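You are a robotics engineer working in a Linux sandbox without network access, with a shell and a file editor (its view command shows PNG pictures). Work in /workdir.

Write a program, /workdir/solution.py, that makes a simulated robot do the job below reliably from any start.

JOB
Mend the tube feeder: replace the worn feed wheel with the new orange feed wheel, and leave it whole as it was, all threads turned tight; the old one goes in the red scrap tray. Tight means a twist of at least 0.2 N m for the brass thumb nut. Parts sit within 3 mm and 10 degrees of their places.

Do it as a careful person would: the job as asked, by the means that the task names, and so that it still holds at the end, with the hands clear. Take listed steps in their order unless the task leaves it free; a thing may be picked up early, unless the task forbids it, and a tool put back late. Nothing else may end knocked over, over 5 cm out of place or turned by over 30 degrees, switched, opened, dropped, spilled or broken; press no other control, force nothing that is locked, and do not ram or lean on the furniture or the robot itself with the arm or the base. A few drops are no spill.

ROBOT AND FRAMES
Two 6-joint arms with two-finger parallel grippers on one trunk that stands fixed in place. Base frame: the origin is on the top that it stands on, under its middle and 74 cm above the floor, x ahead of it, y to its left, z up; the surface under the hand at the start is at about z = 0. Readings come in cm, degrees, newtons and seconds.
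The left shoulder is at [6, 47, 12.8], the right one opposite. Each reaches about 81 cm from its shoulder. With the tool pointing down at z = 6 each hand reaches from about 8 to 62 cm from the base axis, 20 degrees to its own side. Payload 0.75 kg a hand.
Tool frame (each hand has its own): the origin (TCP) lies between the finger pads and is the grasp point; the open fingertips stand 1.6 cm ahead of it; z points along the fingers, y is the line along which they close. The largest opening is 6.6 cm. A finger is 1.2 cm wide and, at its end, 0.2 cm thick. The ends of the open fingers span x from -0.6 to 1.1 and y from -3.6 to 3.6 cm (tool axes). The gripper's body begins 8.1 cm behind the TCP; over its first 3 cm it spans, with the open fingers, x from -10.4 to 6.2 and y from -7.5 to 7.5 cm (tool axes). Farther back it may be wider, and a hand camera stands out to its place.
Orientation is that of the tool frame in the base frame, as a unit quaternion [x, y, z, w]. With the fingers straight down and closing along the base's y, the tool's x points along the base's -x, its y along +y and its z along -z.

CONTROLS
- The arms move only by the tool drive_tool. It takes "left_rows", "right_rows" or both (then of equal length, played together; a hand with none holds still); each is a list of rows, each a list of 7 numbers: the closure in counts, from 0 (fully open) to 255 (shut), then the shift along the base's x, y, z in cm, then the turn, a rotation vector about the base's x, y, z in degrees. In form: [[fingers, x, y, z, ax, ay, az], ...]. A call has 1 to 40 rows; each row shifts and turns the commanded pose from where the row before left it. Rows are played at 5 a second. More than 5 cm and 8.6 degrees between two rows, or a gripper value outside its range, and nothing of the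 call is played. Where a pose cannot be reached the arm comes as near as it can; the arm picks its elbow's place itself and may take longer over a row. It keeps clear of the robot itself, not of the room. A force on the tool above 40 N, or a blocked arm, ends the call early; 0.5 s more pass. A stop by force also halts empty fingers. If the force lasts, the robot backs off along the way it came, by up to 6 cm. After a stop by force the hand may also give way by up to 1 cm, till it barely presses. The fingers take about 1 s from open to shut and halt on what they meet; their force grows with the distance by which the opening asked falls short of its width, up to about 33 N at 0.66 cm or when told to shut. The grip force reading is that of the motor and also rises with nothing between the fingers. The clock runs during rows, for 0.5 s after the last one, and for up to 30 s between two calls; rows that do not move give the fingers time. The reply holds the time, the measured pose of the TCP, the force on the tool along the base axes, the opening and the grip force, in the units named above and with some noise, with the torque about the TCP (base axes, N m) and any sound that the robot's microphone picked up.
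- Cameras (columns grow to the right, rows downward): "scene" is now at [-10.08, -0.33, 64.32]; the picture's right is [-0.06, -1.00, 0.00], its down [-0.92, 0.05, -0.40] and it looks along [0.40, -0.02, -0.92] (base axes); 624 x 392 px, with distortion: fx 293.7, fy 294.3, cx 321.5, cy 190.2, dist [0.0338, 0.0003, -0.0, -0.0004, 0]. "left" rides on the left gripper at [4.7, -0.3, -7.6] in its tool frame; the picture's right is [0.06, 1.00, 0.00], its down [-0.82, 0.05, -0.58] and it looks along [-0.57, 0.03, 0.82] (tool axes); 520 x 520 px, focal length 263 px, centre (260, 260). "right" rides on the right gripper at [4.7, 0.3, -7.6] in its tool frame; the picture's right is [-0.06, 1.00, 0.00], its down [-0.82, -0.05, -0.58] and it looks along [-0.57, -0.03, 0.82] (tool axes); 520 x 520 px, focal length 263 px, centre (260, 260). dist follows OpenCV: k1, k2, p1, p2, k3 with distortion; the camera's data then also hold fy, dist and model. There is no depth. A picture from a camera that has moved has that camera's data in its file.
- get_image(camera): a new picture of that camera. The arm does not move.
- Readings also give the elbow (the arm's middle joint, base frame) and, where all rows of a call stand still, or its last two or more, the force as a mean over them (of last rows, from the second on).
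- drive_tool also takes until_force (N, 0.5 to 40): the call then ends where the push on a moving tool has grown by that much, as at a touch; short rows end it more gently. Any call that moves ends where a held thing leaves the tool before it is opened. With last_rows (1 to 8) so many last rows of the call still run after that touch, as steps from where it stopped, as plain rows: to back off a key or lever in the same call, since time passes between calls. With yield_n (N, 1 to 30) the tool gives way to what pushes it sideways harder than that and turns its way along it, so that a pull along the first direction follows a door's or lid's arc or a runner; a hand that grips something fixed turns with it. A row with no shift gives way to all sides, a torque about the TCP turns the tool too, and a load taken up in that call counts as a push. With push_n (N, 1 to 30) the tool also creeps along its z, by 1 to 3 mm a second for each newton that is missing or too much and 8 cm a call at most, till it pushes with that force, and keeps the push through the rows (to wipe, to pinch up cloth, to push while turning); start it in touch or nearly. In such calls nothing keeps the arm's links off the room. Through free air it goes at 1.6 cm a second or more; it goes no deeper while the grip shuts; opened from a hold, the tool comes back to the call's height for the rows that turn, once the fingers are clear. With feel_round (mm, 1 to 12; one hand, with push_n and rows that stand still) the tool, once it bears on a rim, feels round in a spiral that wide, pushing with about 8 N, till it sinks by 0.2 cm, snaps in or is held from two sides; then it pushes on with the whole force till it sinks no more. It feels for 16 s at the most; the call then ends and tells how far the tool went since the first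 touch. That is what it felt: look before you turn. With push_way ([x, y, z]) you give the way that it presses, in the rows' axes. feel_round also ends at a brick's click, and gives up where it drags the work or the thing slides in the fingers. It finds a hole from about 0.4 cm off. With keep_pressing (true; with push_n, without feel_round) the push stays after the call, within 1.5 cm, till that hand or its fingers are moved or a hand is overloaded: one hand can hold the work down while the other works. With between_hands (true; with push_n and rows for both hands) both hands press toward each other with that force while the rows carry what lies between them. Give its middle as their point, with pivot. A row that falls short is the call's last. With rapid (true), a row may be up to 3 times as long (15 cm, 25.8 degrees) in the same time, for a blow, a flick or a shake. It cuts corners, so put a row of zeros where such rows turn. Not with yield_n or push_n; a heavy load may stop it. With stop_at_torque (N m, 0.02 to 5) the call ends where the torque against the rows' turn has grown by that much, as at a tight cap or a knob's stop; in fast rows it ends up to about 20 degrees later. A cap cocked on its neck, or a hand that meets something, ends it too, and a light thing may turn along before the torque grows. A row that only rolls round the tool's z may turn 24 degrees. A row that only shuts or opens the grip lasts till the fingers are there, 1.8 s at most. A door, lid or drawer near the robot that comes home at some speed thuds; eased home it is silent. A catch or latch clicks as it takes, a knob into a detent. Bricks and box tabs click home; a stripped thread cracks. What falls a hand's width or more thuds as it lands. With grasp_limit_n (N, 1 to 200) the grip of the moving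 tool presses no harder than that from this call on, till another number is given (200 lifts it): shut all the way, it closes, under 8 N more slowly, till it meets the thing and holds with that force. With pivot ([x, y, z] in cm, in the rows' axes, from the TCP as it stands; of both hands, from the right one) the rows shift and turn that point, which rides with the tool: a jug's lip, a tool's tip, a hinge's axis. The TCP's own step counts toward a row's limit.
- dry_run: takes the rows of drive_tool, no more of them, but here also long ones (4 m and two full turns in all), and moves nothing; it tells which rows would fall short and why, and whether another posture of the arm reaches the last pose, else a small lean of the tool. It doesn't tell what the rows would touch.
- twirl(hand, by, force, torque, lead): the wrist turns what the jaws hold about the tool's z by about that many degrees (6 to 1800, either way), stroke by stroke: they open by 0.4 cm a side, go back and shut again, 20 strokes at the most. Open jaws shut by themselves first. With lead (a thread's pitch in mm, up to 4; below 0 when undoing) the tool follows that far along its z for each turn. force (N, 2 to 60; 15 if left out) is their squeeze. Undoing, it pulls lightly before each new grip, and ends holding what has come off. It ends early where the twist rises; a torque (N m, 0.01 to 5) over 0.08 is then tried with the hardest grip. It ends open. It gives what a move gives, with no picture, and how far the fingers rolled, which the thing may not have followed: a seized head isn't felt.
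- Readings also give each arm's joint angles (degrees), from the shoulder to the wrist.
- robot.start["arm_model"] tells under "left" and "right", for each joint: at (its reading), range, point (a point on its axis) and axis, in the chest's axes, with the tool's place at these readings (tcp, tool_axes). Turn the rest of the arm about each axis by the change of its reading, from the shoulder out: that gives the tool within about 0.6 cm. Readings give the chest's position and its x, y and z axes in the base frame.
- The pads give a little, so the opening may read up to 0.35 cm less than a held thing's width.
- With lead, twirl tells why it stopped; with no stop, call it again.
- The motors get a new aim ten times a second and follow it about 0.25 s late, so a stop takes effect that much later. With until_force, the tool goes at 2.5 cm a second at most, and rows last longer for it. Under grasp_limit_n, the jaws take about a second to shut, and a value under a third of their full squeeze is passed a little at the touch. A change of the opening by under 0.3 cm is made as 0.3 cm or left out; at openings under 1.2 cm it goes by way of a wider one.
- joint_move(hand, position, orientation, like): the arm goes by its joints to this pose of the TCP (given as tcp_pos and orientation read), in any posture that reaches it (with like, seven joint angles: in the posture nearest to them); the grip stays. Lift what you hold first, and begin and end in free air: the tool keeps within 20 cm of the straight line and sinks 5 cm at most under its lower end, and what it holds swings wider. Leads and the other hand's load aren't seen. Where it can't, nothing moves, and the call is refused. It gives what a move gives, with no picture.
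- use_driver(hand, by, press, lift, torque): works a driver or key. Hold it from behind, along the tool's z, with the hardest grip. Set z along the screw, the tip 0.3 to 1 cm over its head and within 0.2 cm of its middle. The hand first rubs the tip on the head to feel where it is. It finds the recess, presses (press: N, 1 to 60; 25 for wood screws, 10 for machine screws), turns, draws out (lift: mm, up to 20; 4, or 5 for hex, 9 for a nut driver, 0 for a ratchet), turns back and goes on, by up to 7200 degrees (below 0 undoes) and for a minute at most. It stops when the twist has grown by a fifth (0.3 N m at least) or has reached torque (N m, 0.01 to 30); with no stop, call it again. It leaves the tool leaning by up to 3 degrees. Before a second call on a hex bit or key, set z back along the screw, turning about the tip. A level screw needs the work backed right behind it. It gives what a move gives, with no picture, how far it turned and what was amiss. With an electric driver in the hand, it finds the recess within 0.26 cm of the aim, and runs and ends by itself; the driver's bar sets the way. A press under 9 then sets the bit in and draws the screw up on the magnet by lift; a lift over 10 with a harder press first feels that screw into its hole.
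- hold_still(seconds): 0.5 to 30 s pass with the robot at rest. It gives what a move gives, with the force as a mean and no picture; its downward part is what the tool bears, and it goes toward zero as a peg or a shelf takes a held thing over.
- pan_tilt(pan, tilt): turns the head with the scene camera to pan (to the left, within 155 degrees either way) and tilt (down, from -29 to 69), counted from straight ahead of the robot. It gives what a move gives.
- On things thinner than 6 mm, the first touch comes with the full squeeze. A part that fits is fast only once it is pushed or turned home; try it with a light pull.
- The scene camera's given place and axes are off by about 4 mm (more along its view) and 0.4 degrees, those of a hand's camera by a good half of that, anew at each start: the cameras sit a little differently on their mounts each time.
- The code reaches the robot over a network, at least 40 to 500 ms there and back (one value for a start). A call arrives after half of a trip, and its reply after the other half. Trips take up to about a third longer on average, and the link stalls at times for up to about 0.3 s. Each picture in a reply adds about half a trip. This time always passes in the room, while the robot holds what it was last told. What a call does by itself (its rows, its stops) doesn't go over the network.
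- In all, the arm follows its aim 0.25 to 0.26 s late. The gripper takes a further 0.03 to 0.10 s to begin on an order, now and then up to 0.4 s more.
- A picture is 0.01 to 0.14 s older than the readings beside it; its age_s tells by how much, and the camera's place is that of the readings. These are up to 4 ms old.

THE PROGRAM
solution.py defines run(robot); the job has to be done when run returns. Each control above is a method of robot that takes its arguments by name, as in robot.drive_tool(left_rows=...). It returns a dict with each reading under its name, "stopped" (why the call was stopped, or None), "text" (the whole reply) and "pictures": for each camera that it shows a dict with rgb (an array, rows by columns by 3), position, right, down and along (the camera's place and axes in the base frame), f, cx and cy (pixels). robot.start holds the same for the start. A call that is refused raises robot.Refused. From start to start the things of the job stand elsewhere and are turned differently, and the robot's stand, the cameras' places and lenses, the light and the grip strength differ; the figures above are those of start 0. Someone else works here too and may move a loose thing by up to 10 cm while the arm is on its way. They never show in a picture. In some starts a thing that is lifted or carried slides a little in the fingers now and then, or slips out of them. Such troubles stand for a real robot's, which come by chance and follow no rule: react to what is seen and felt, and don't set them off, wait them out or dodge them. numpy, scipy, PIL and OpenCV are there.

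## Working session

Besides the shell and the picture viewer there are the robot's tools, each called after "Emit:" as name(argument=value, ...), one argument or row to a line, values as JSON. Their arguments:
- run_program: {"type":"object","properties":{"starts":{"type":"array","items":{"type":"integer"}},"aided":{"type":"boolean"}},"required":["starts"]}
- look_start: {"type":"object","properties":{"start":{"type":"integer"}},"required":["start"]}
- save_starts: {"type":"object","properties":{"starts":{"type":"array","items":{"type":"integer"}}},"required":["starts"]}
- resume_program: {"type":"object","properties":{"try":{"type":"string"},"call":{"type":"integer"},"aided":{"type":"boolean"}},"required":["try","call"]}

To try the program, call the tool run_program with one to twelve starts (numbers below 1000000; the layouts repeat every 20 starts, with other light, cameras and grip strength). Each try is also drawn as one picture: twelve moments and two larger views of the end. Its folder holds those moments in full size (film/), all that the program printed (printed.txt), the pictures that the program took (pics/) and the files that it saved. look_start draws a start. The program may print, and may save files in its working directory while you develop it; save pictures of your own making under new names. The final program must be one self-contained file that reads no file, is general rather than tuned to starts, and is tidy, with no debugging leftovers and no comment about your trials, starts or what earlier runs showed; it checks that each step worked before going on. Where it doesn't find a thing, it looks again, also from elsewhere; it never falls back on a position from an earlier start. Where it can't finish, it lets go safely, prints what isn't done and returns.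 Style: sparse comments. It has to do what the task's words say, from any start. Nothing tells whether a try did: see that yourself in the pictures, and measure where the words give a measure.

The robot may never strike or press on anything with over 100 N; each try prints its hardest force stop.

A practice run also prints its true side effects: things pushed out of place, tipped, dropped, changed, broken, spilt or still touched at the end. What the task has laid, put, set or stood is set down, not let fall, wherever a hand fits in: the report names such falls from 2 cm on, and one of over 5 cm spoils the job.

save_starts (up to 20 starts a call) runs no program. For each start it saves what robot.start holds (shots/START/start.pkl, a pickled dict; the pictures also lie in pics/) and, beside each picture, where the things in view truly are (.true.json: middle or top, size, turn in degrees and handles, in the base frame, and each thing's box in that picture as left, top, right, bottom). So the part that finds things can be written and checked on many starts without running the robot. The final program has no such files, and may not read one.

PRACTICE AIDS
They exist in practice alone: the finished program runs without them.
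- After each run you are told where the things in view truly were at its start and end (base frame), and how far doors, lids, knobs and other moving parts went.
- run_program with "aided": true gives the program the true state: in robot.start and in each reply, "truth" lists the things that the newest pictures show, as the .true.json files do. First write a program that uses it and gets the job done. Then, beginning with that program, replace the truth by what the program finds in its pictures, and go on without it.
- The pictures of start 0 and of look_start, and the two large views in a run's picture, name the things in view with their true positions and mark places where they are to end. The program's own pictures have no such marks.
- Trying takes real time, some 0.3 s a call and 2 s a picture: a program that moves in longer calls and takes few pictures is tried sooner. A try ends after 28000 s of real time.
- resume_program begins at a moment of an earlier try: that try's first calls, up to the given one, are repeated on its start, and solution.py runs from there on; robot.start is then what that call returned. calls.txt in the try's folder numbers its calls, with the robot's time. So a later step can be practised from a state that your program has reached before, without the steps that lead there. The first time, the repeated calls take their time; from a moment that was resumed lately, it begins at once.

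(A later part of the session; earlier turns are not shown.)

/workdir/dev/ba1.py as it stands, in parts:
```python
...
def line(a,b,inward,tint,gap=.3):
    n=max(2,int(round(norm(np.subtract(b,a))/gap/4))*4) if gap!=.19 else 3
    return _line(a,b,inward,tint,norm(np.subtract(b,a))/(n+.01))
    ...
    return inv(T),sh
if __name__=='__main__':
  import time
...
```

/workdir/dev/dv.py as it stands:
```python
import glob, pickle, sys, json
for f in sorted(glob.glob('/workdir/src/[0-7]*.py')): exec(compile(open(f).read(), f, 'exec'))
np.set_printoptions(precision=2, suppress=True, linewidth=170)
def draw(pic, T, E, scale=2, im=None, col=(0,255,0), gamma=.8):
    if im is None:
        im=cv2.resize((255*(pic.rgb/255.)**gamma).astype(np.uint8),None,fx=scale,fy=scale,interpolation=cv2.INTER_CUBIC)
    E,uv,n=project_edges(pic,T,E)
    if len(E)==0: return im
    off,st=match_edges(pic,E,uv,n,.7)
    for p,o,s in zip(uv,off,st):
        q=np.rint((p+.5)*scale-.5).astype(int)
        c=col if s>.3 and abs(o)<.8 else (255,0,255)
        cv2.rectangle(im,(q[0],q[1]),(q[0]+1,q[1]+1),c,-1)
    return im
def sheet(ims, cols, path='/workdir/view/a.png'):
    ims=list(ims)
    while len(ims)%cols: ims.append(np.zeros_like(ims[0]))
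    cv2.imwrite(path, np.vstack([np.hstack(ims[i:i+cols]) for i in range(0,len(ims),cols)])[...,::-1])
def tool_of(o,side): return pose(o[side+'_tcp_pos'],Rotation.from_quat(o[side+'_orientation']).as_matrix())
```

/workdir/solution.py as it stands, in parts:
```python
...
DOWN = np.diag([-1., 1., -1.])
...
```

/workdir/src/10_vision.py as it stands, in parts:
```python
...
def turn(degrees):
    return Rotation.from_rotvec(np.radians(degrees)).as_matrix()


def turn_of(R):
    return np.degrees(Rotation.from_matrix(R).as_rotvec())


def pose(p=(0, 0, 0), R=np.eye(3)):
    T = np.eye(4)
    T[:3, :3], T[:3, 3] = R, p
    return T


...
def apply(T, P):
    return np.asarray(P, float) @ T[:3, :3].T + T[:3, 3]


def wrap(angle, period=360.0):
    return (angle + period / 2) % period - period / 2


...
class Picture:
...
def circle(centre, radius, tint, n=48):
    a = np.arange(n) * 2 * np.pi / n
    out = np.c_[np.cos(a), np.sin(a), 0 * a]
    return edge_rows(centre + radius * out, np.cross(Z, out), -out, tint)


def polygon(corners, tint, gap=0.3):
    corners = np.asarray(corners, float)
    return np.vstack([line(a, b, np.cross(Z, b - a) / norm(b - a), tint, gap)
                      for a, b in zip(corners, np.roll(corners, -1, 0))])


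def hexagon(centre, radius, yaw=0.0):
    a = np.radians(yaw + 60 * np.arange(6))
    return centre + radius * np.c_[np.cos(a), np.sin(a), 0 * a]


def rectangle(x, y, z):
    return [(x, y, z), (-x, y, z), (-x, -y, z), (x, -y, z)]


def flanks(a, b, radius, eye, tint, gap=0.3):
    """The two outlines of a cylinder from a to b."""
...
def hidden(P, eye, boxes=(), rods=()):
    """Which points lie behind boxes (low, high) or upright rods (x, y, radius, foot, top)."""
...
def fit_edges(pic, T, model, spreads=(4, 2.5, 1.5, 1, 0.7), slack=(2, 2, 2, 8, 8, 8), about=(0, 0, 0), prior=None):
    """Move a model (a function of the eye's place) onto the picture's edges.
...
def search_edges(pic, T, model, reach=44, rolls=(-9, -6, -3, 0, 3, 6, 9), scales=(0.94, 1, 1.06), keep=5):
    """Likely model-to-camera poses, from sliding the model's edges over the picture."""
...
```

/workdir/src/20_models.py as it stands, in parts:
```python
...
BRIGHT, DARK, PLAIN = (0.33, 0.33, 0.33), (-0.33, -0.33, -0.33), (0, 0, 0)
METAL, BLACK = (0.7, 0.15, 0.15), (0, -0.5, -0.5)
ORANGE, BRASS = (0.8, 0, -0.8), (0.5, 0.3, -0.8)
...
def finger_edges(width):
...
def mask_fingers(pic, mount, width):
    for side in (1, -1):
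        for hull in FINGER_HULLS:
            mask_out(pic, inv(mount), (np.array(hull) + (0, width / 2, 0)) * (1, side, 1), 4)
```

View /workdir/view/a.png

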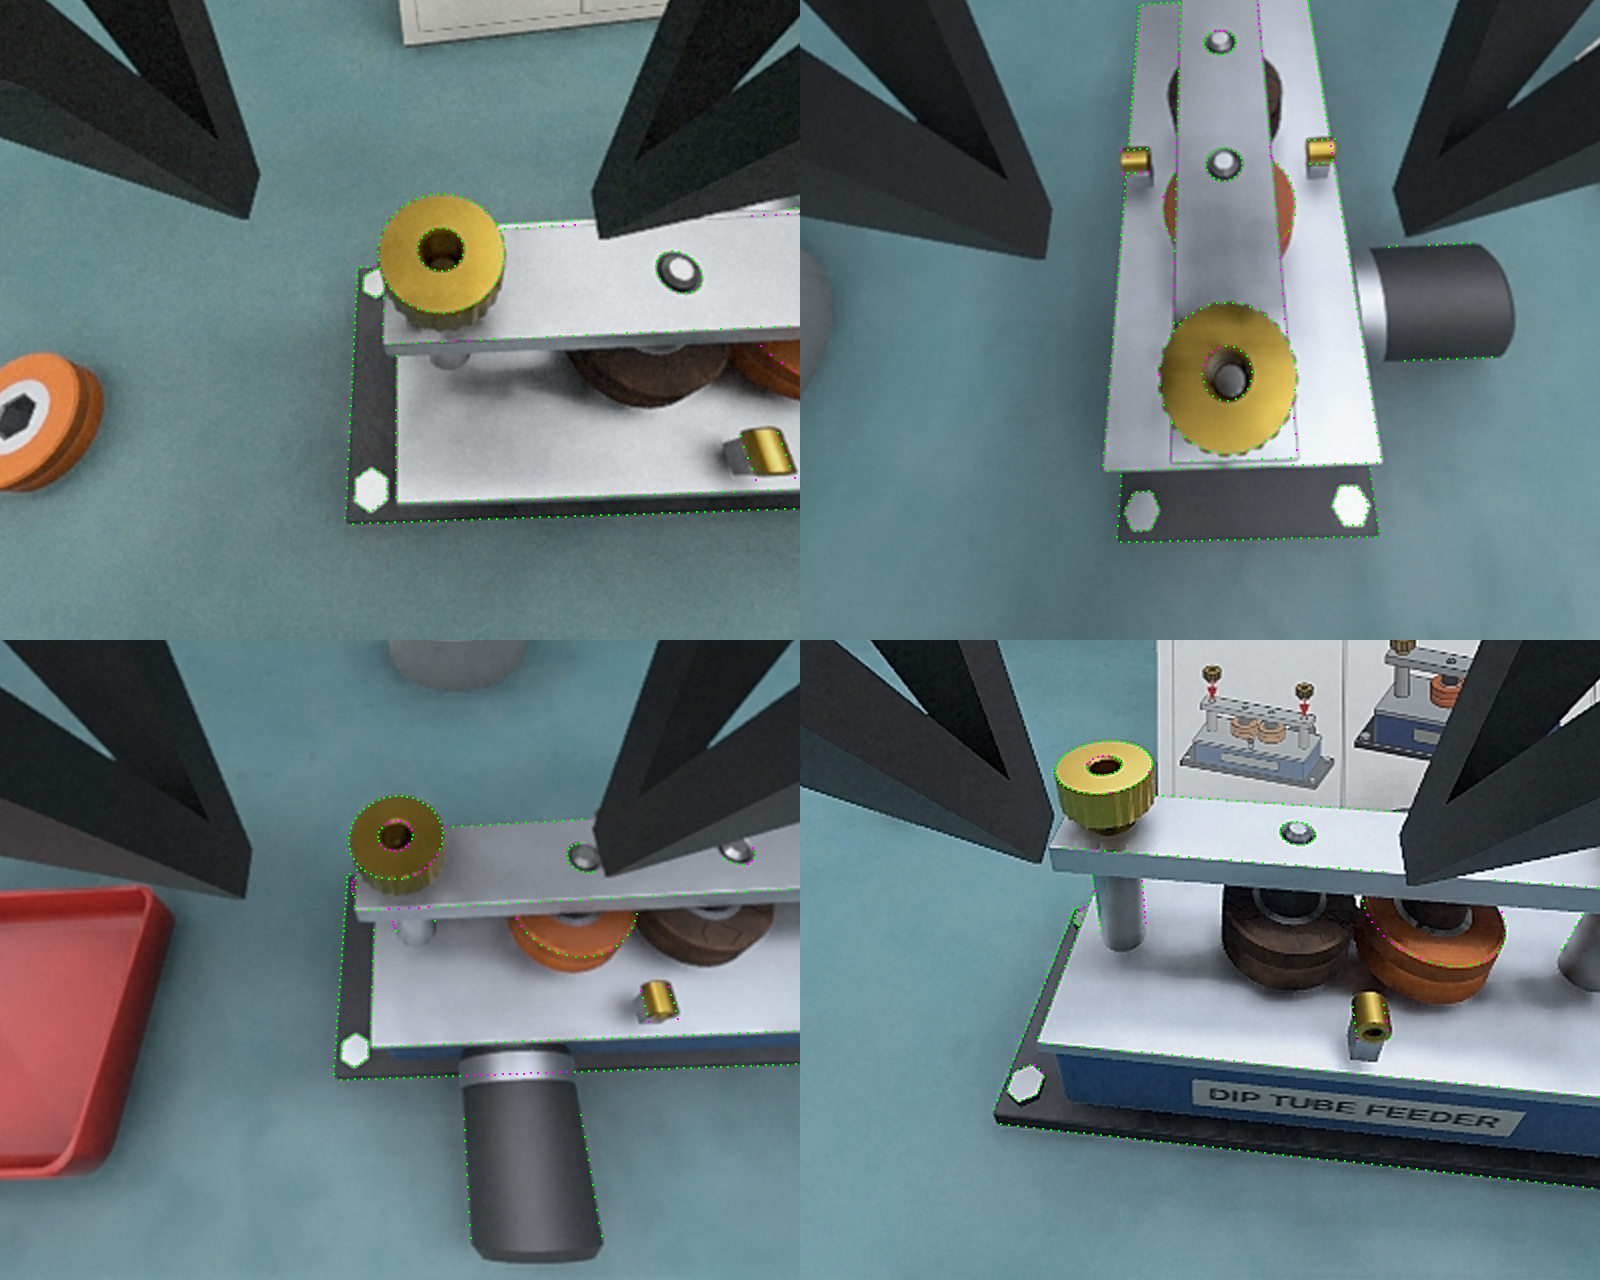

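```bash
cd /workdir/dev; cat > kin1.py <<'EOF'
from dv import *
data=pickle.load(open('ba2.pkl','rb'))
IDX=[0,1,3,4,5,6]
def chain(m,q):
    T=pose((0,0,12.8)); ax=[];pt=[]
    for i in IDX:
        a=np.array(m['axis'][i]); a/=norm(a); p=np.array(m['point'][i])
        ax.append(T[:3,:3]@a); pt.append(apply(T,p))
        T=T@pose(p)@pose(R=turn(a*(q[i]-m['at'][i])))@pose(-p)
    u,_,v=np.linalg.svd(np.array(m['tool_axes']).T)
    return T@pose(m['tcp'],u@v),np.array(ax),np.array(pt)
for st in (3,9,16):
  s=pickle.load(open(f'/workdir/shots/{st}/start.pkl','rb'))
  for side in ('left','right'):
    m=s['arm_model'][side]; A=[];b=[];fk=[];A2=[]
    for d in data:
        l=d['l']
        if d['start']!=st or l['side']!=side: continue
        T,ax,pt=chain(m,l['o'][side+'_joint angles']); tool=d['tool']; true=d['true']
        fk.append(np.r_[T[:3,3]-tool[:3,3],turn_of(T[:3,:3]@tool[:3,:3].T)])
        J=np.vstack([np.radians(np.cross(ax,tool[:3,3]-pt)).T,ax.T])
        pts=np.vstack([pt,tool[:3,3]])
        ms=[(0,(pts[0]),0),(1,(pts[1]+pts[2])/2,.8),(2,(pts[2]+pts[3])/2,.6),(3,(pts[3]+pts[4])/2,.4),(4,(pts[4]+pts[5])/2,.3),(5,pts[5]*.7+pts[6]*.3-tool[:3,0]*1.,.6)]
        tau=np.array([sum(ax[j]@np.cross(c-pt[j],-Z)*mm*.098 for k,c,mm in ms if k>=j) for j in range(6)])
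        A.append(J); A2.append(np.c_[J,(J*tau)[:,1:5]]); b.append(np.r_[true[:3,3]-tool[:3,3],turn_of(true[:3,:3]@tool[:3,:3].T)])
    W=np.tile([20,20,20,4,4,4],len(b)); b=np.hstack(b)
    print(st,side,'fk',np.abs(fk).max(0))
    for nm,AA in (('off',np.vstack(A)),('off+flex',np.vstack(A2)),('off+base',np.c_[np.vstack(A),np.tile(np.eye(6),(len(A),1))])):
        x=np.linalg.lstsq(AA*W[:,None],b*W,rcond=None)[0]; r=(b-AA@x).reshape(-1,6)
        print('  ',nm,x,'res',r.std(0))
    if st==9 and side=='left': print(b.reshape(-1,6))
EOF
python3 kin1.py
```

```text
3 left fk [0.03 0.05 0.05 0.13 0.1  0.13]
   off [ 0.13  0.12 -0.14 -0.34 -0.01 -1.74] res [0.08 0.03 0.04 0.16 0.25 0.05]
   off+flex [ 0.13 -0.03  1.5  -0.34 -0.05 -1.74  0.02 -0.38 -0.82  0.21] res [0.06 0.03 0.02 0.2  0.32 0.06]
   off+base [-0.06 -0.01  0.05 -0.29 -0.02 -1.25 -0.07 -0.13  0.   -0.01 -0.06 -0.7 ] res [0.08 0.03 0.05 0.15 0.25 0.05]
3 right fk [0.05 0.05 0.08 0.11 0.13 0.11]
   off [-1.18 -0.03  0.28  1.34  2.23 -3.24] res [0.09 0.06 0.05 0.12 0.17 0.05]
   off+flex [-1.18 -0.42  0.4   1.34  2.18 -3.24  0.04 -0.01 -0.18 -0.51] res [0.09 0.06 0.04 0.13 0.2  0.06]
   off+base [-0.29  0.33  0.33  1.82  2.15 -2.33  0.84 -0.37  0.33  0.16 -0.59  0.02] res [0.07 0.04 0.03 0.11 0.15 0.07]
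9 left fk [0.05 0.04 0.06 0.17 0.09 0.1 ]
   off [ 0.99  1.31 -1.47 -3.9   1.58 -3.19] res [0.09 0.05 0.05 0.09 0.21 0.07]
   off+flex [ 0.99  1.76  0.87 -3.88  1.57 -3.2  -0.06 -0.56 -1.01  0.66] res [0.06 0.05 0.02 0.08 0.34 0.05]
   off+base [ 1.03  0.37 -0.06 -3.72  1.05 -3.26  0.28 -0.41  0.07  0.2  -0.13  0.09] res [0.07 0.04 0.03 0.09 0.18 0.06]
[[ 0.68  0.05 -0.19  2.8  -2.89 -3.82]
 [ 0.65  0.11 -0.2   2.98 -3.03 -4.54]
 [ 0.74  0.16 -0.15  3.15 -2.74 -5.08]
 [ 0.71  0.19 -0.13  3.1  -2.69 -5.04]
 [ 0.73  0.15 -0.13  3.02 -2.65 -5.03]
 [ 0.69  0.1  -0.15  3.07 -2.87 -4.99]
 [ 0.64  0.09 -0.15  2.92 -2.79 -5.06]
 [ 0.58  0.05 -0.21  2.86 -2.89 -4.71]
 [ 0.59  0.04 -0.21  2.77 -3.   -4.23]
 [ 0.57  0.07 -0.22  2.83 -3.12 -4.7 ]
 [ 0.33  0.28 -0.39  3.38 -3.18 -5.43]
 [ 0.59  0.12 -0.19  2.96 -2.87 -4.81]
 [ 0.46  0.13 -0.15  2.81 -2.9  -4.6 ]
 [ 0.59  0.07 -0.2   2.95 -2.9  -4.63]
 [ 0.86 -0.34  0.43  3.09 -3.09 -4.42]
 [ 0.65  0.12 -0.16  3.1  -2.79 -4.54]]
9 right fk [0.07 0.05 0.07 0.12 0.15 0.15]
   off [-1.18 -0.06  0.13  2.78  0.76 -1.72] res [0.07 0.04 0.05 0.09 0.16 0.05]
   off+flex [-1.18 -0.43  0.66  2.78  0.7  -1.71  0.04 -0.1  -0.49 -0.6 ] res [0.06 0.04 0.03 0.13 0.2  0.06]
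   off+base [-0.85  0.31 -0.12  2.97  0.87 -1.11  0.3  -0.2   0.18  0.22 -0.3   0.28] res [0.06 0.03 0.04 0.09 0.16 0.06]
16 left fk [0.05 0.04 0.05 0.11 0.12 0.11]
   off [-1.3  -0.59  0.92  3.44 -0.29  0.06] res [0.07 0.04 0.06 0.1  0.14 0.07]
   off+flex [-1.28 -1.06  3.73  3.42 -0.35  0.08  0.05 -0.65 -0.57 -0.92] res [0.06 0.04 0.02 0.09 0.17 0.09]
   off+base [-1.1   0.04  0.2   3.69  0.25  0.02  0.17  0.23  0.12 -0.39 -0.46  0.22] res [0.06 0.04 0.03 0.09 0.15 0.04]
16 right fk [0.07 0.04 0.06 0.11 0.1  0.11]
   off [ 2.48  0.52 -0.18 -3.92 -3.01  1.  ] res [0.13 0.05 0.03 0.2  0.17 0.08]
   off+flex [ 2.48  0.31  2.75 -3.91 -3.08  1.01  0.02 -0.68 -1.08  0.6 ] res [0.1  0.05 0.03 0.19 0.28 0.11]
   off+base [ 0.78  0.61 -0.05 -3.52 -2.82 -0.34 -1.08  0.57  0.14  0.21 -0.59  0.37] res [0.06 0.03 0.03 0.11 0.15 0.06]
```

```bash
cd /workdir; cat > src/30_kin.py <<'EOF'


# ---------------------------------------------------------------- arm geometry

def gap_between(A, B):
    """The shift (cm) and turn (degrees) in base axes that take pose A to pose B."""
    return np.r_[B[:3, 3] - A[:3, 3], turn_of(B[:3, :3] @ A[:3, :3].T)]


def moved(T, gap):
    return pose(T[:3, 3] + gap[:3], turn(gap[3:]) @ T[:3, :3])


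class Chain:
    def __init__(self, start, side):
        model = start["arm_model"][side]
        self.used = [i for i, (low, high) in enumerate(model["range"]) if high > low]
        self.at, self.limits, self.points, axes = (
            np.array(model[key], float)[self.used] for key in ("at", "range", "point", "axis"))
        self.axes = axes / norm(axes, axis=1, keepdims=True)
        self.chest = pose(start["chest position"])
        u, _, v = np.linalg.svd(np.array(model["tool_axes"]).T)
        self.tool = pose(model["tcp"], u @ v)
        self.shoulder = apply(self.chest, self.points[1])

    def forward(self, q):
        """The tool's pose and its change for a degree of each joint."""
        T, axes, points = self.chest, [], []
        for axis, point, R in zip(self.axes, self.points, turn(self.axes * (q - self.at)[:, None])):
            axes.append(T[:3, :3] @ axis)
            points.append(apply(T, point))
            T = T @ pose(point - R @ point, R)
        T = T @ self.tool
        return T, np.vstack([np.radians(np.cross(axes, T[:3, 3] - np.array(points))).T, np.array(axes).T])

    def solve(self, goal, q):
        """The joint angles near q for a pose, and whether they reach it."""
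        q = np.array(q, float)
        for _ in range(40):
            T, J = self.forward(q)
            gap = gap_between(T, goal)
            if norm(gap) < 1e-3:
                return q, True
            step = np.linalg.solve(J.T @ J + 1e-5 * np.eye(6), J.T @ gap)
            q += step * min(1, 20 / np.abs(step).max())
        return q, False
EOF
cat > dev/t_fric.py <<'EOF'

import pickle
def run(robot):
    log=[]
    ch={s:Chain(robot.start,s) for s in ('left','right')}
    qc={s:ch[s].at.copy() for s in ch}
    def play(paths,still=0,**k):
        rows={}
        for s,path in paths.items():
            r=[];T=ch[s].forward(qc[s])[0]
            for q in path:
                N=ch[s].forward(q)[0]; r.append([0,*gap_between(T,N)]); T=N
            qc[s]=path[-1]; rows[s+'_rows']=r+[[0]*7]*still
        o=robot.drive_tool(**rows,**k); o.pop('pictures',None)
        log.append((tag,{s:qc[s].copy() for s in qc},o))
    def goq(goal,n,still=0): play({s:[qc[s]+(goal[s]-qc[s])*(i+1)/n for i in range(n)] for s in goal},still)
    for pl,pr in (((22,14,16),(22,-14,16)),((20,30,5),(33,0,17))):
        tag='go'
        if pl[1]==30:
            goq({'left':ch['left'].solve(pose((20,30,18),DOWN),qc['left'])[0]},12)
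        q0={s:ch[s].solve(pose(p,DOWN),qc[s])[0] for s,p in (('left',pl),('right',pr))}
        goq(q0,20,3)
        tag='sweep'; sg=np.array([.5,.5,.7,1,1,1])
        for x in list(np.arange(0,3.01,.25))+list(np.arange(3,-3.01,-.25))+list(np.arange(-3,3.01,.25)):
            goq({s:q0[s]+x*sg for s in q0},1,1)
        tag='hold'
        for i in range(4): goq(qc,5)
        tag='fast'
        for n in (1,2,4,8):
            for x in (-3,3): goq({s:q0[s]+x*sg for s in q0},n,2)
    pickle.dump(log,open('log.pkl','wb'))
EOF
cat > build.sh <<'EOF'
#!/bin/bash
cd /workdir; cat src/[0-9]*.py "$@" > solution.py; python3 -m py_compile solution.py
EOF
chmod +x build.sh; ./build.sh dev/t_fric.py
```

```text
(no output)
```

Emit:
run_program(
  starts=[9,10],
)

```text
start 9: the program crashed; ended at 98 s after 69 calls; force stops 0; side effects: none; picture: runs/004_start9/film.png
truly, at the start (base frame, cm): orange feed wheel middle [22.0, 29.0, 1.0], turned -60.0 degrees; orange feed wheel middle [23.0, 2.7, 6.6], turned -90.0 degrees; bearing bridge middle [23.0, 5.0, 9.8], turned -90.0 degrees; brass thumb nut middle [23.0, 13.0, 11.3], turned -90.0 degrees; brass thumb nut middle [23.0, -3.0, 11.3], turned -90.0 degrees; worn feed wheel middle [23.0, 7.3, 6.6], turned -90.0 degrees; scrap top [25.0, -22.0, 0.4], turned -90.0 degrees; red scrap tray middle [25.0, -22.0, 1.5], turned -90.0 degrees; leaflet middle [52.8, -5.6, 13.3], turned -86.0 degrees
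truly, at the end (base frame, cm): orange feed wheel middle [22.0, 29.0, 1.0], turned -60.0 degrees; orange feed wheel middle [23.0, 2.7, 6.6], turned -90.0 degrees; bearing bridge middle [23.0, 5.0, 9.8], turned -90.0 degrees; brass thumb nut middle [23.0, 13.0, 11.3], turned -90.0 degrees; brass thumb nut middle [23.0, -3.0, 11.3], turned -90.0 degrees; worn feed wheel middle [23.0, 7.3, 6.6], turned -90.0 degrees; scrap top [25.0, -22.0, 0.4], turned -90.0 degrees; red scrap tray middle [25.0, -22.0, 1.5], turned -90.0 degrees; leaflet middle [52.8, -5.6, 13.3], turned -86.0 degrees
Traceback (most recent call last):
  File "solution.py", line 351, in run
    for x in (-3,3): goq({s:q0[s]+x*sg for s in q0},n,2)
                     ~~~^^^^^^^^^^^^^^^^^^^^^^^^^^^^^^^^
  File "solution.py", line 337, in goq
    def goq(goal,n,still=0): play({s:[qc[s]+(goal[s]-qc[s])*(i+1)/n for i in range(n)] for s in goal},still)
                             ~~~~^^^^^^^^^^^^^^^^^^^^^^^^^^^^^^^^^^^^^^^^^^^^^^^^^^^^^^^^^^^^^^^^^^^^^^^^^^^
  File "solution.py", line 335, in play
    o=robot.drive_tool(**rows,**k); o.pop('pictures',None)
Refused: row 1 steps farther than a row can; nothing moved

start 10: the program crashed; ended at 76 s after 69 calls; force stops 0; side effects: none; picture: runs/004_start10/film.png
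truly, at the start (base frame, cm): orange feed wheel middle [30.8, 23.2, 1.0], turned 100.0 degrees; orange feed wheel middle [28.0, -2.3, 6.6], turned -90.0 degrees; bearing bridge middle [28.0, 0.0, 9.8], turned -90.0 degrees; brass thumb nut middle [28.0, 8.0, 11.3], turned -90.0 degrees; brass thumb nut middle [28.0, -8.0, 11.3], turned -90.0 degrees; worn feed wheel middle [28.0, 2.3, 6.6], turned -90.0 degrees; scrap top [30.0, -27.0, 0.4], turned -90.0 degrees; leaflet middle [54.6, 12.9, 13.3], turned -71.0 degrees; red scrap tray middle [30.0, -27.0, 1.5], turned -90.0 degrees
truly, at the end (base frame, cm): orange feed wheel middle [30.8, 23.2, 1.0], turned 100.0 degrees; orange feed wheel middle [28.0, -2.3, 6.6], turned -90.0 degrees; bearing bridge middle [28.0, 0.0, 9.8], turned -90.0 degrees; brass thumb nut middle [28.0, 8.0, 11.3], turned -90.0 degrees; brass thumb nut middle [28.0, -8.0, 11.3], turned -90.0 degrees; worn feed wheel middle [28.0, 2.3, 6.6], turned -90.0 degrees; scrap top [30.0, -27.0, 0.4], turned -90.0 degrees; red scrap tray middle [30.0, -27.0, 1.5], turned -90.0 degrees; leaflet middle [54.6, 12.9, 13.3], turned -71.0 degrees
Traceback (most recent call last):
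  File "solution.py", line 351, in run
    for x in (-3,3): goq({s:q0[s]+x*sg for s in q0},n,2)
                     ~~~^^^^^^^^^^^^^^^^^^^^^^^^^^^^^^^^
  File "solution.py", line 337, in goq
    def goq(goal,n,still=0): play({s:[qc[s]+(goal[s]-qc[s])*(i+1)/n for i in range(n)] for s in goal},still)
                             ~~~~^^^^^^^^^^^^^^^^^^^^^^^^^^^^^^^^^^^^^^^^^^^^^^^^^^^^^^^^^^^^^^^^^^^^^^^^^^^
  File "solution.py", line 335, in play
    o=robot.drive_tool(**rows,**k); o.pop('pictures',None)
Refused: row 1 steps farther than a row can; nothing moved
```

```bash
cd /workdir; sed -i 's/for n in (1,2,4,8)/for n in (3,5,8)/' dev/t_fric.py; ./build.sh dev/t_fric.py
```

```text
(no output)
```

Emit:
run_program(
  starts=[9,10],
  aided=true,
)

```text
start 9: the program ran to its end; ended at 229 s after 149 calls; force stops 0; side effects: none; picture: runs/005_start9/film.png
truly, at the start (base frame, cm): orange feed wheel middle [22.0, 29.0, 1.0], turned -60.0 degrees; orange feed wheel middle [23.0, 2.7, 6.6], turned -90.0 degrees; bearing bridge middle [23.0, 5.0, 9.8], turned -90.0 degrees; brass thumb nut middle [23.0, 13.0, 11.3], turned -90.0 degrees; brass thumb nut middle [23.0, -3.0, 11.3], turned -90.0 degrees; worn feed wheel middle [23.0, 7.3, 6.6], turned -90.0 degrees; scrap top [25.0, -22.0, 0.4], turned -90.0 degrees; red scrap tray middle [25.0, -22.0, 1.5], turned -90.0 degrees; leaflet middle [52.8, -5.6, 13.3], turned -86.0 degrees
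truly, at the end (base frame, cm): orange feed wheel middle [22.0, 29.0, 1.0], turned -60.0 degrees; orange feed wheel middle [23.0, 2.7, 6.6], turned -90.0 degrees; bearing bridge middle [23.0, 5.0, 9.8], turned -90.0 degrees; brass thumb nut middle [23.0, 13.0, 11.3], turned -90.0 degrees; brass thumb nut middle [23.0, -3.0, 11.3], turned -90.0 degrees; worn feed wheel middle [23.0, 7.3, 6.6], turned -90.0 degrees; scrap top [25.0, -22.0, 0.4], turned -90.0 degrees; leaflet middle [52.8, -5.6, 13.3], turned -86.0 degrees; red scrap tray middle [25.0, -22.0, 1.5], turned -90.0 degrees

start 10: the program ran to its end; ended at 180 s after 149 calls; force stops 0; side effects: none; picture: runs/005_start10/film.png
truly, at the start (base frame, cm): orange feed wheel middle [30.8, 23.2, 1.0], turned 100.0 degrees; orange feed wheel middle [28.0, -2.3, 6.6], turned -90.0 degrees; bearing bridge middle [28.0, 0.0, 9.8], turned -90.0 degrees; brass thumb nut middle [28.0, 8.0, 11.3], turned -90.0 degrees; brass thumb nut middle [28.0, -8.0, 11.3], turned -90.0 degrees; worn feed wheel middle [28.0, 2.3, 6.6], turned -90.0 degrees; scrap top [30.0, -27.0, 0.4], turned -90.0 degrees; leaflet middle [54.6, 12.9, 13.3], turned -71.0 degrees; red scrap tray middle [30.0, -27.0, 1.5], turned -90.0 degrees
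truly, at the end (base frame, cm): orange feed wheel middle [30.8, 23.2, 1.0], turned 100.0 degrees; orange feed wheel middle [28.0, -2.3, 6.6], turned -90.0 degrees; bearing bridge middle [28.0, 0.0, 9.8], turned -90.0 degrees; brass thumb nut middle [28.0, 8.0, 11.3], turned -90.0 degrees; brass thumb nut middle [28.0, -8.0, 11.3], turned -90.0 degrees; worn feed wheel middle [28.0, 2.3, 6.6], turned -90.0 degrees; scrap top [30.0, -27.0, 0.4], turned -90.0 degrees; leaflet middle [54.6, 12.9, 13.3], turned -71.0 degrees; red scrap tray middle [30.0, -27.0, 1.5], turned -90.0 degrees
```

```bash
cd /workdir/dev; cat > fr1.py <<'EOF'
from dv import *
def plot(series,path='/workdir/view/a.png',W=400,H=220,cols=4):
    ims=[]
    for title,lines in series:
        im=np.full((H,W,3),255,np.uint8); allp=np.vstack([np.c_[x,y] for x,y in lines]); lo,hi=allp.min(0),allp.max(0); hi=hi+1e-6
        f=lambda p:np.c_[10+(p[:,0]-lo[0])/(hi[0]-lo[0])*(W-20),H-10-(p[:,1]-lo[1])/(hi[1]-lo[1])*(H-35)].astype(np.int32)
        z=f(np.array([[lo[0],0],[hi[0],0]])); cv2.polylines(im,[z],False,(200,200,200))
        for (x,y),c in zip(lines,[(255,0,0),(0,0,255),(0,150,0),(0,0,0),(200,0,200),(200,130,0)]):
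            p=f(np.c_[x,y]); cv2.polylines(im,[p],False,c,1,cv2.LINE_AA)
            for q in p: cv2.circle(im,tuple(map(int,q)),1,c,-1)
        cv2.putText(im,f'{title} y {lo[1]:.2f}..{hi[1]:.2f}',(5,14),0,.45,(0,0,0)); cv2.rectangle(im,(0,0),(W-1,H-1),(0,0,0)); ims.append(im)
    sheet(ims,cols,path)
if __name__=='__main__':
  S={}
  for st in (9,10):
    s=pickle.load(open(f'/workdir/shots/{st}/start.pkl','rb')); log=pickle.load(open(f'/workdir/runs/005_start{st}/log.pkl','rb'))
    for side in ('left','right'):
        ch=Chain(s,side); E=[]
        for tag,qc,o in log:
            qr=np.array(o[side+'_joint angles'])[ch.used]; q=ch.solve(tool_of(o,side),qr)[0]; J=ch.forward(q)[1]
            tau=np.degrees(J[:3].T)@o[side+'_force']/100+J[3:].T@o[side+'_torque']
            E.append((tag,q-qc[side],tau,qr-q))
        e=np.array([x[1] for x in E]); tau=np.array([x[2] for x in E])
        print(st,side,'K',np.array([np.polyfit(e[:70,j],tau[:70,j],1) for j in range(6)]).T.ravel(),np.array([np.polyfit(e[76:,j],tau[76:,j],1) for j in range(6)]).T.ravel())
        print('  res',np.array([np.std(e[:70,j]-np.polyval(np.polyfit(tau[:70,j],e[:70,j],1),tau[:70,j])) for j in range(6)]),np.std([x[3] for x in E],0))
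        for j in range(6): S.setdefault((j,side),[]).append((np.arange(len(e)),e[:,j]))
  plot([(str(k),v) for k,v in sorted(S.items())],W=800,H=200,cols=2)
EOF
python3 fr1.py
```

```text
9 left K [ 0.37  1.37  1.95  0.45  0.76  0.14 -0.07  0.47 -1.42  0.11 -0.   -0.04] [ 0.4   1.23  2.04  0.54  0.96  0.13 -0.01  1.92 -1.32  0.05 -0.64 -0.03]
  res [0.19 0.2  0.19 0.15 0.15 0.2 ] [0.05 0.05 0.05 0.06 0.06 0.08]
9 right K [ 0.32  1.15  1.9   0.51  1.07  0.17 -0.    0.87 -1.1   0.03 -0.28 -0.  ] [ 0.67  0.41  0.51  0.48  1.4   0.14  0.02  0.45 -1.08  0.    1.67  0.01]
  res [0.25 0.25 0.21 0.15 0.15 0.2 ] [0.04 0.07 0.1  0.05 0.09 0.06]
10 left K [ 0.48  1.1   1.68  0.55  0.87  0.16 -0.14  0.66 -0.99  0.13 -0.18 -0.03] [ 0.22  1.18  1.95  0.48  0.19  0.01 -0.01  2.62 -1.05 -0.05 -0.25 -0.01]
  res [0.21 0.27 0.25 0.13 0.2  0.2 ] [0.05 0.05 0.05 0.06 0.06 0.08]
10 right K [ 0.52  1.1   1.2   0.67  0.43  0.17 -0.09  0.74 -0.77  0.21 -0.19 -0.05] [ 0.63  0.14  0.36  0.4   0.49  0.18 -0.06  0.29 -0.47  0.08  0.75 -0.02]
  res [0.22 0.26 0.27 0.14 0.15 0.2 ] [0.04 0.07 0.11 0.05 0.09 0.06]
```

View /workdir/view/a.png

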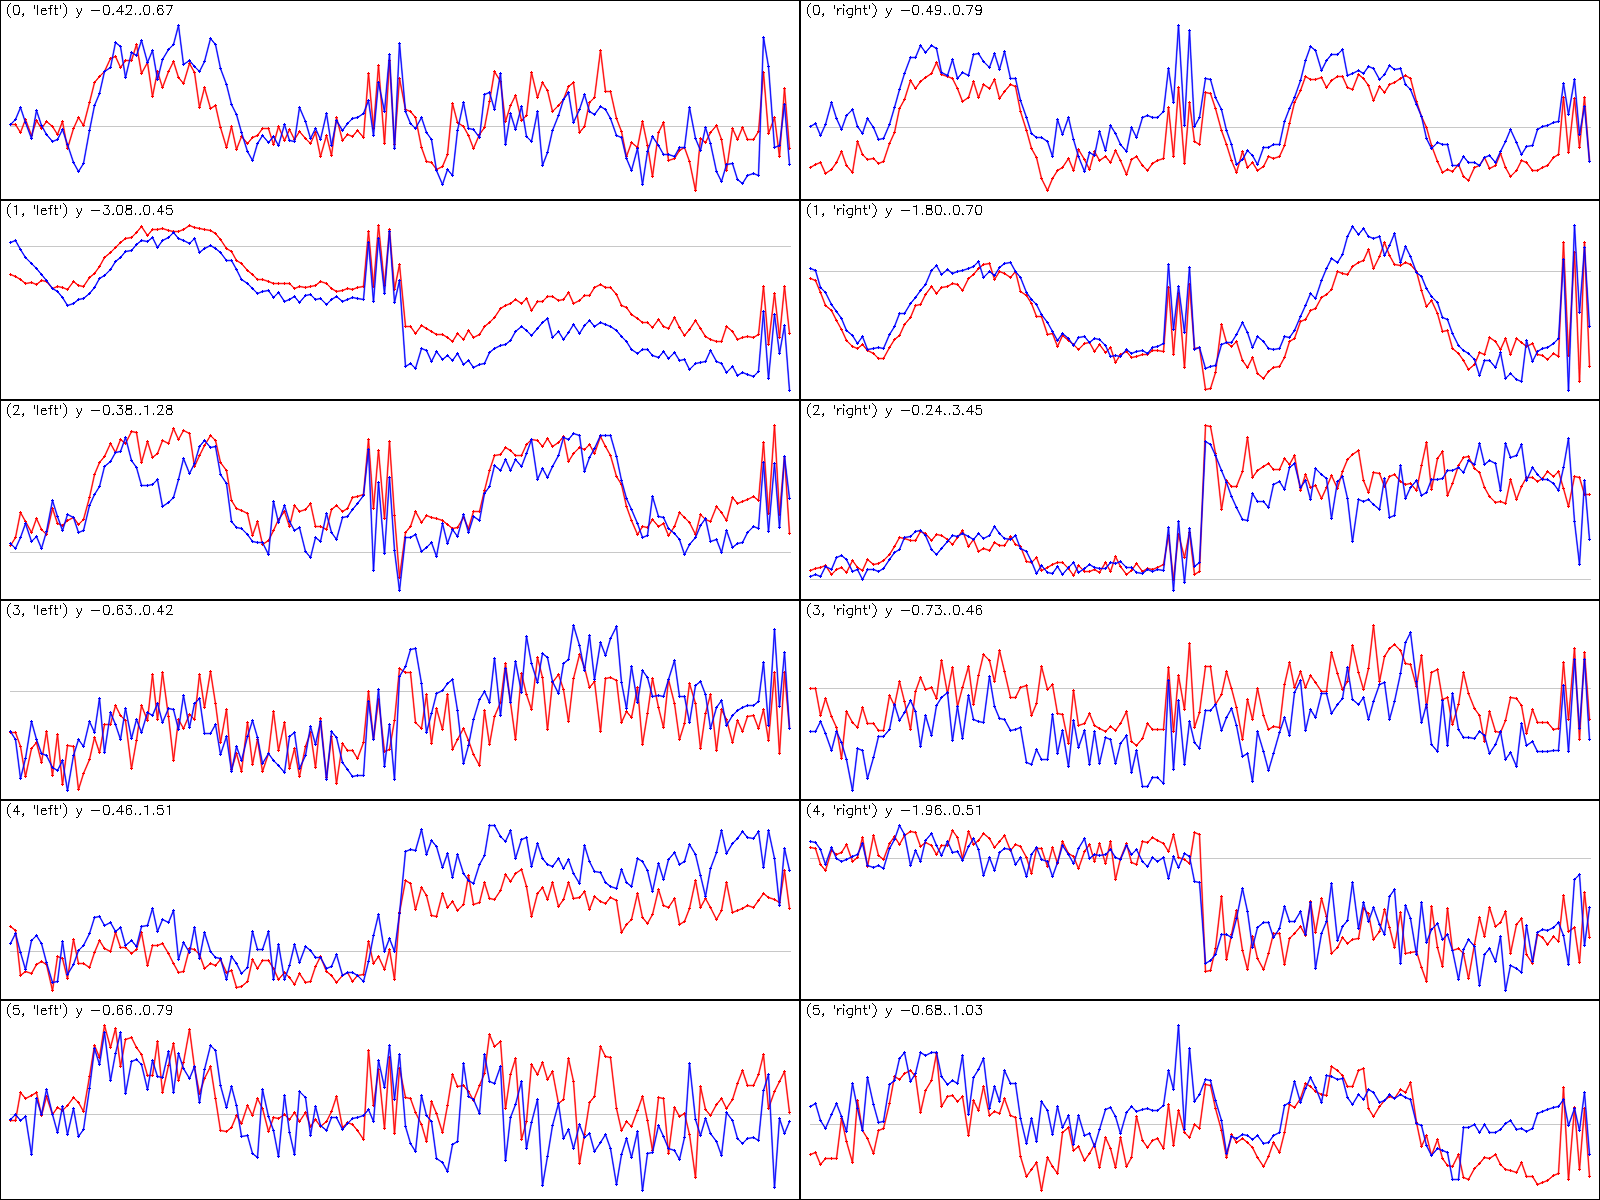

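```bash
cd /workdir; cat >> src/20_models.py <<'EOF'


# The feeder's frame: origin on the table under its middle, y along the bridge, the motor toward +x.
POST, SHAFT, DECK = 8.0, 2.3, 5.0
BODY = [((-4.15, -9.66, 4.6), (4.15, 9.66, DECK)), ((-4, -9.5, 0), (4, 9.5, 4.7)), ((4, -6.4, 0.5), (11, -2.6, 4.3)),
        ((2.9, -0.38, 5), (4.1, 0.38, 6.3)), ((-4.1, -0.38, 5), (-2.9, 0.38, 6.3))]


def feeder_edges(eye, state):
    rows = [polygon(rectangle(4.153, 9.665, DECK), METAL), flanks((6, -4.5, 2.37), (9.5, -4.5, 2.37), 2.08, eye, BLACK)]
    corners = np.array(rectangle(4.51, 11.81, 0.0))
    for a, b in zip(corners, np.roll(corners, -1, 0)):
        inward = np.cross(Z, b - a) / norm(b - a)
        rows.append(line(a, b, Z, BLACK) if (eye - a) @ inward < 0 else line(a + 0.77 * Z, b + 0.77 * Z, inward, BLACK))
    rows += [polygon(hexagon(np.array(p), 0.63), BRIGHT, 0.2) for p in rectangle(3.61, 10.91, 1.19)]
    boxes, rods = list(BODY), [(0, -SHAFT, 2.17, 5.6, 7.6), (0, -SHAFT, 1.0, 7.6, 9.2)]
    rows.append(circle((0, -SHAFT, 7.6), 2.2, ORANGE))
    for s in (1, -1):
        rows += [flanks((3.5 * s - 0.5, 0, 6.54), (3.5 * s + 0.5, 0, 6.54), 0.44, eye, BRASS, 0.2),
                 flanks((0, POST * s, 5.2), (0, POST * s, 9.2), 0.79, eye, PLAIN)]
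        rods.append((0, POST * s, 0.78, DECK, 9.3))
        if ("nut", s) in state:
            rows += [circle((0, POST * s, 12.3), 1.352, BRASS), circle((0, POST * s, 12.3), 0.493, DARK, 20)]
            rods += [(0, POST * s, 1.35, 11.0, 12.3), (0, POST * s, 0.8, 10.3, 11.0)]
    if "bridge" in state:
        boxes.append(((-1.37, -9.46, 9.3), (1.37, 9.46, 10.3)))
        rows.append(polygon(rectangle(1.366, 9.462, 10.3), PLAIN))
    if "wheel" in state:
        rods.append((0, SHAFT, 2.17, 5.6, 7.6))
    if "spacer" in state:
        rods.append((0, SHAFT, 1.0, 7.6, 9.2))
    E = np.vstack(rows)
    return E[~hidden(E[:, :3], eye, boxes, rods)]
EOF
cat > src/40_arm.py <<'EOF'


# ---------------------------------------------------------------- one arm

class Trouble(Exception):
    pass


def upright(p, yaw):
    return pose(p, turn(yaw * Z) @ DOWN)


def yaw_of(T):
    return np.degrees(np.arctan2(-T[0, 1], T[1, 1]))


class Arm:
    """Moves by true poses: joint offsets are learnt from pictures, and friction is fed forward."""

    PLAY = np.array([0.22, 0.6, 0.35, 0.08, 0.03, 0.2])

    def __init__(self, robot, side):
        self.robot, self.side = robot, side
        self.sign = 1 if side == "left" else -1
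        self.chain = Chain(robot.start, side)
        self.grip = 0
        self.slack = np.zeros(6)
        self.error = np.zeros(12)
        self.local = np.square([0.3, 0.3, 0.2, 0.4, 0.4, 0.4])
        self.doubt = np.diag(np.r_[np.square([1.5, 0.6, 0.8, 3, 3, 3]), self.local])
        self.mount = None
        self.take(robot.start)
        self.last_seen = self.read

    def take(self, reply):
        side = self.side
        self.reply = reply
        self.read = pose(reply[side + "_tcp_pos"], Rotation.from_quat(reply[side + "_orientation"]).as_matrix())
        self.q = self.chain.solve(self.read, np.array(reply[side + "_joint angles"])[self.chain.used])[0]
        self.width = reply[side + "_gripper_width"]
        return reply

    def true_at(self, q):
        return moved(self.chain.forward(q + self.error[:6])[0], self.error[6:])

    @property
    def tool(self):
        return self.true_at(self.q)

    @property
    def yaw(self):
        rough = self.sign * (self.q[5] - self.q[0])
        return rough + wrap(yaw_of(self.tool) - rough)

    def joints_for(self, T, near):
        q, ok = self.chain.solve(moved(T, -self.error[6:]), near + self.error[:6])
        return q - self.error[:6], ok

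    def learn(self, seen, noise):
        """Take in a tool pose seen in a picture."""
        step = gap_between(self.last_seen, self.read)
        travel = norm(step[:3]) + norm(step[3:]) / 20
        self.last_seen = self.read
        self.doubt[6:, 6:] += np.diag(self.local) * min(0.002 + travel / 100, 0.3)
        H = np.hstack([self.chain.forward(self.q)[1], np.eye(6)])
        K = self.doubt @ H.T @ np.linalg.inv(H @ self.doubt @ H.T + np.diag(np.square(noise)))
        start = self.error.copy()
        for _ in range(3):
            self.error = start + K @ (gap_between(self.tool, seen) + H @ (self.error - start))
        self.doubt = self.doubt - K @ H @ self.doubt

    def play(self, path, rest=1, **options):
        """Drive through joint angles, one a row."""
        q, slack = self.q, self.slack
        T = self.chain.forward(q + slack)[0]
        start, rows = q + slack, []
        for i, goal in enumerate(path):
            ahead = path[min(i + 2, len(path) - 1)] - q
            slack = slack + (np.sign(ahead) * self.PLAY - slack) * np.clip(np.abs(ahead) / 0.06, 0, 1)
            N = self.chain.forward(goal + slack)[0]
            gap = gap_between(T, N)
            parts = int(max(norm(gap[:3]) / 4.8, norm(gap[3:]) / 8.4)) + 1
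            rows += [[self.grip, *(gap / parts)]] * parts
            q, T = goal, N
        rows += [[self.grip, 0, 0, 0, 0, 0, 0]] * rest
        before, had = self.q, self.slack
        for i in range(0, len(rows), 40):
            reply = self.take(self.robot.drive_tool(**{self.side + "_rows": rows[i:i + 40]}, **options))
            if reply["stopped"]:
                self.slack = np.zeros(6)
                return reply["stopped"]
        self.slack = np.clip(had + (q + slack - start) - (self.q - before), -self.PLAY, self.PLAY)
        return None

    def glide(self, goals, step=2.5, **options):
        """Drive along straight lines through true poses."""
        T, q, path = self.tool, self.q, []
        for goal in goals:
            gap = gap_between(T, goal)
            n = int(max(norm(gap[:3]) / step, norm(gap[3:]) / 7.5)) + 1
            for i in range(n):
                q, ok = self.joints_for(moved(T, gap * (i + 1) / n), q)
                if not ok:
                    raise Trouble(f"the {self.side} arm can't reach {goal[:3, 3].round(1)}")
                path.append(q)
            T = goal
        return self.play(path, **options)

    def settle(self, goal, near=0.05, height=0.1, tries=6, step=0.8):
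        for _ in range(tries):
            gap = gap_between(self.tool, goal)
            if norm(gap[:2]) < near and abs(gap[2]) < height and norm(gap[3:]) < 0.6:
                return True
            self.glide([goal], step)
        return False

    def jaws(self, width, force=200):
        self.grip = int(np.clip(round(np.interp(width, (0, 1.0, 1.9, 3.0, 4.0, 5.0, 6.6), (255, 220, 180, 140, 100, 60, 0))), 0, 255))
        self.play([], rest=6, grasp_limit_n=force)

    def picture(self):
        pic = Picture(self.robot.get_image(camera=self.side)["pictures"][self.side])
        if self.mount is None:
            given = inv(self.read) @ pic.given
            T, share, _ = fit_edges(pic, inv(given), lambda eye: finger_edges(self.width), (8, 5, 3, 2, 1, 0.7),
                                    (0.2, 0.2, 0.25, 0.15, 0.15, 0.15), given[:3, 3])
            self.mount = inv(T)
        mask_fingers(pic, self.mount, self.width)
        return pic
EOF
cat > dev/rec.py <<'EOF'

import pickle, json, time
class Rec:
    """Dev wrapper: logs every call."""
    def __init__(self, robot):
        self._r=robot; self.start=robot.start; self.Refused=robot.Refused; self.log=[]; self.f=open('log.txt','w'); self.truth=robot.start.get('truth')
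    def say(self,*a):
        with np.printoptions(precision=2,suppress=True,linewidth=200): print(f'[{len(self.log)}]',*a,file=self.f,flush=True)
    def __getattr__(self,name):
        fn=getattr(self._r,name)
        def call(**k):
            o=fn(**k); self.log.append((name,k,{a:b for a,b in o.items() if a!='pictures'},{c:{a:b for a,b in p.items() if a!='rgb'} for c,p in o.get('pictures',{}).items()}))
            if o.get('truth'): self.truth=o['truth']
            if o.get('stopped'): self.say(name,'STOPPED',o['stopped'])
            return o
        return call
    def save(self): pickle.dump(self.log,open('log.pkl','wb'))
def extra(o): return ' | '.join(l for l in o['text'].split('\n') if not l.startswith(('left_','right_','chest','head','time_s')))
def things(truth): return [(t['name'],t.get('centre'),t.get('yaw'),t.get('tilt')) for t in truth or [] if t['name'] not in ('leaflet','scrap','red scrap tray')]
EOF
cat > dev/t_dis.py <<'EOF'

def run(robot):
    robot=Rec(robot)
    try: main(robot)
    finally: robot.save()
def main(robot):
    say=robot.say
    L,R=Arm(robot,'left'),Arm(robot,'right')
    F=pose(np.array([t for t in robot.start['truth'] if t['name']=='bearing bridge'][0]['centre'])*[1,1,0])
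    state={('nut',1),('nut',-1),'bridge','wheel','spacer'}
    def track(a,wide=False):
        pic=a.picture(); T=inv(a.tool@a.mount)@F; m=lambda e:feeder_edges(e,state)
        T,sh,n=max([fit_edges(pic,S,m,about=(0,0,6)) for S in (search_edges(pic,T,m,keep=3) if wide else [T])],key=lambda x:x[2])
        seen=F@inv(T)@inv(a.mount); say('track',a.side,round(sh,2),int(n),gap_between(a.tool,seen),'at',seen[:3,3]-F[:3,3])
        a.learn(seen,(.04,.04,.04,.2,.2,.15)); return pic
    def go(a,p,yaw,fine=True):
        g=upright(F[:3,3]+p,yaw); a.glide([g]); n=len(robot.log); e=gap_between(g,a.tool)
        if fine: a.settle(g)
        say('go',p,e,len(robot.log)-n,gap_between(g,a.tool))
    for a in (L,R):
        a.glide([upright((22,32*a.sign,24),0)]); a.picture()
    for a in (L,R):
        s=a.sign
        go(a,(0,8*s,19),0,False); track(a,True); go(a,(0,8*s,15.5),0); track(a); a.jaws(4.2)
        go(a,(0,8*s,12.6),0); track(a)
        o=a.take(robot.twirl(hand=a.side,by=360,force=20,lead=-1.5) if 0 else robot.twirl(hand=a.side,by=-360,force=25,lead=-1.5)); say(extra(o),o['time_s'],a.width,a.tool[:3,3]-F[:3,3],a.yaw)
        state.discard(('nut',s)); track(a); say(things(robot.truth))
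        for i in range(4):
            o=a.take(robot.twirl(hand=a.side,by=-360,force=15,lead=-1.5)); say(extra(o),o['time_s'],a.width,a.tool[:3,3]-F[:3,3],a.yaw)
            track(a); say(things(robot.truth))
            if a.width<3: a.grip=255; break
        go(a,a.tool[:3,3]-F[:3,3]+3*Z,a.yaw); track(a); go(a,(0,8*s,18),0); track(a)
        go(a,(-2,20*s,18),0,False); go(a,(-2,20*s,3.5),0); a.picture();say(things(robot.truth))
        go(a,(-2,20*s,2.1),0,False); a.jaws(4.5); a.picture();say(things(robot.truth)); go(a,(-2,20*s,8),0,False);a.picture();go(a,(-2,28*s,22),0,False)
EOF
./build.sh dev/rec.py dev/t_dis.py
```

```text
(no output)
```

Emit:
run_program(
  starts=[9],
  aided=true,
)

```text
start 9: the program ran to its end; ended at 764 s after 113 calls; force stops 7, the hardest at 42 N; side effects: none; picture: runs/006_start9/film.png
truly, at the start (base frame, cm): orange feed wheel middle [22.0, 29.0, 1.0], turned -60.0 degrees; orange feed wheel middle [23.0, 2.7, 6.6], turned -90.0 degrees; bearing bridge middle [23.0, 5.0, 9.8], turned -90.0 degrees; brass thumb nut middle [23.0, 13.0, 11.3], turned -90.0 degrees; brass thumb nut middle [23.0, -3.0, 11.3], turned -90.0 degrees; worn feed wheel middle [23.0, 7.3, 6.6], turned -90.0 degrees; scrap top [25.0, -22.0, 0.4], turned -90.0 degrees; red scrap tray middle [25.0, -22.0, 1.5], turned -90.0 degrees; leaflet middle [52.8, -5.6, 13.3], turned -86.0 degrees
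truly, at the end (base frame, cm): orange feed wheel middle [22.0, 30.5, 1.0], turned -61.0 degrees; orange feed wheel middle [23.0, 2.7, 6.6], turned -90.0 degrees; black spacer middle [23.0, 2.7, 8.4], turned -90.0 degrees; bearing bridge middle [23.0, 5.0, 9.8], turned -89.0 degrees; brass thumb nut middle [23.0, 13.0, 11.4], turned 170.0 degrees; brass thumb nut middle [23.0, -3.0, 11.5], turned 155.0 degrees; worn feed wheel middle [23.0, 7.3, 6.6], turned -90.0 degrees; scrap top [25.0, -22.0, 0.4], turned -90.0 degrees; red scrap tray middle [25.0, -22.0, 1.5], turned -90.0 degrees; leaflet middle [52.8, -5.6, 13.3], turned -86.0 degrees
```

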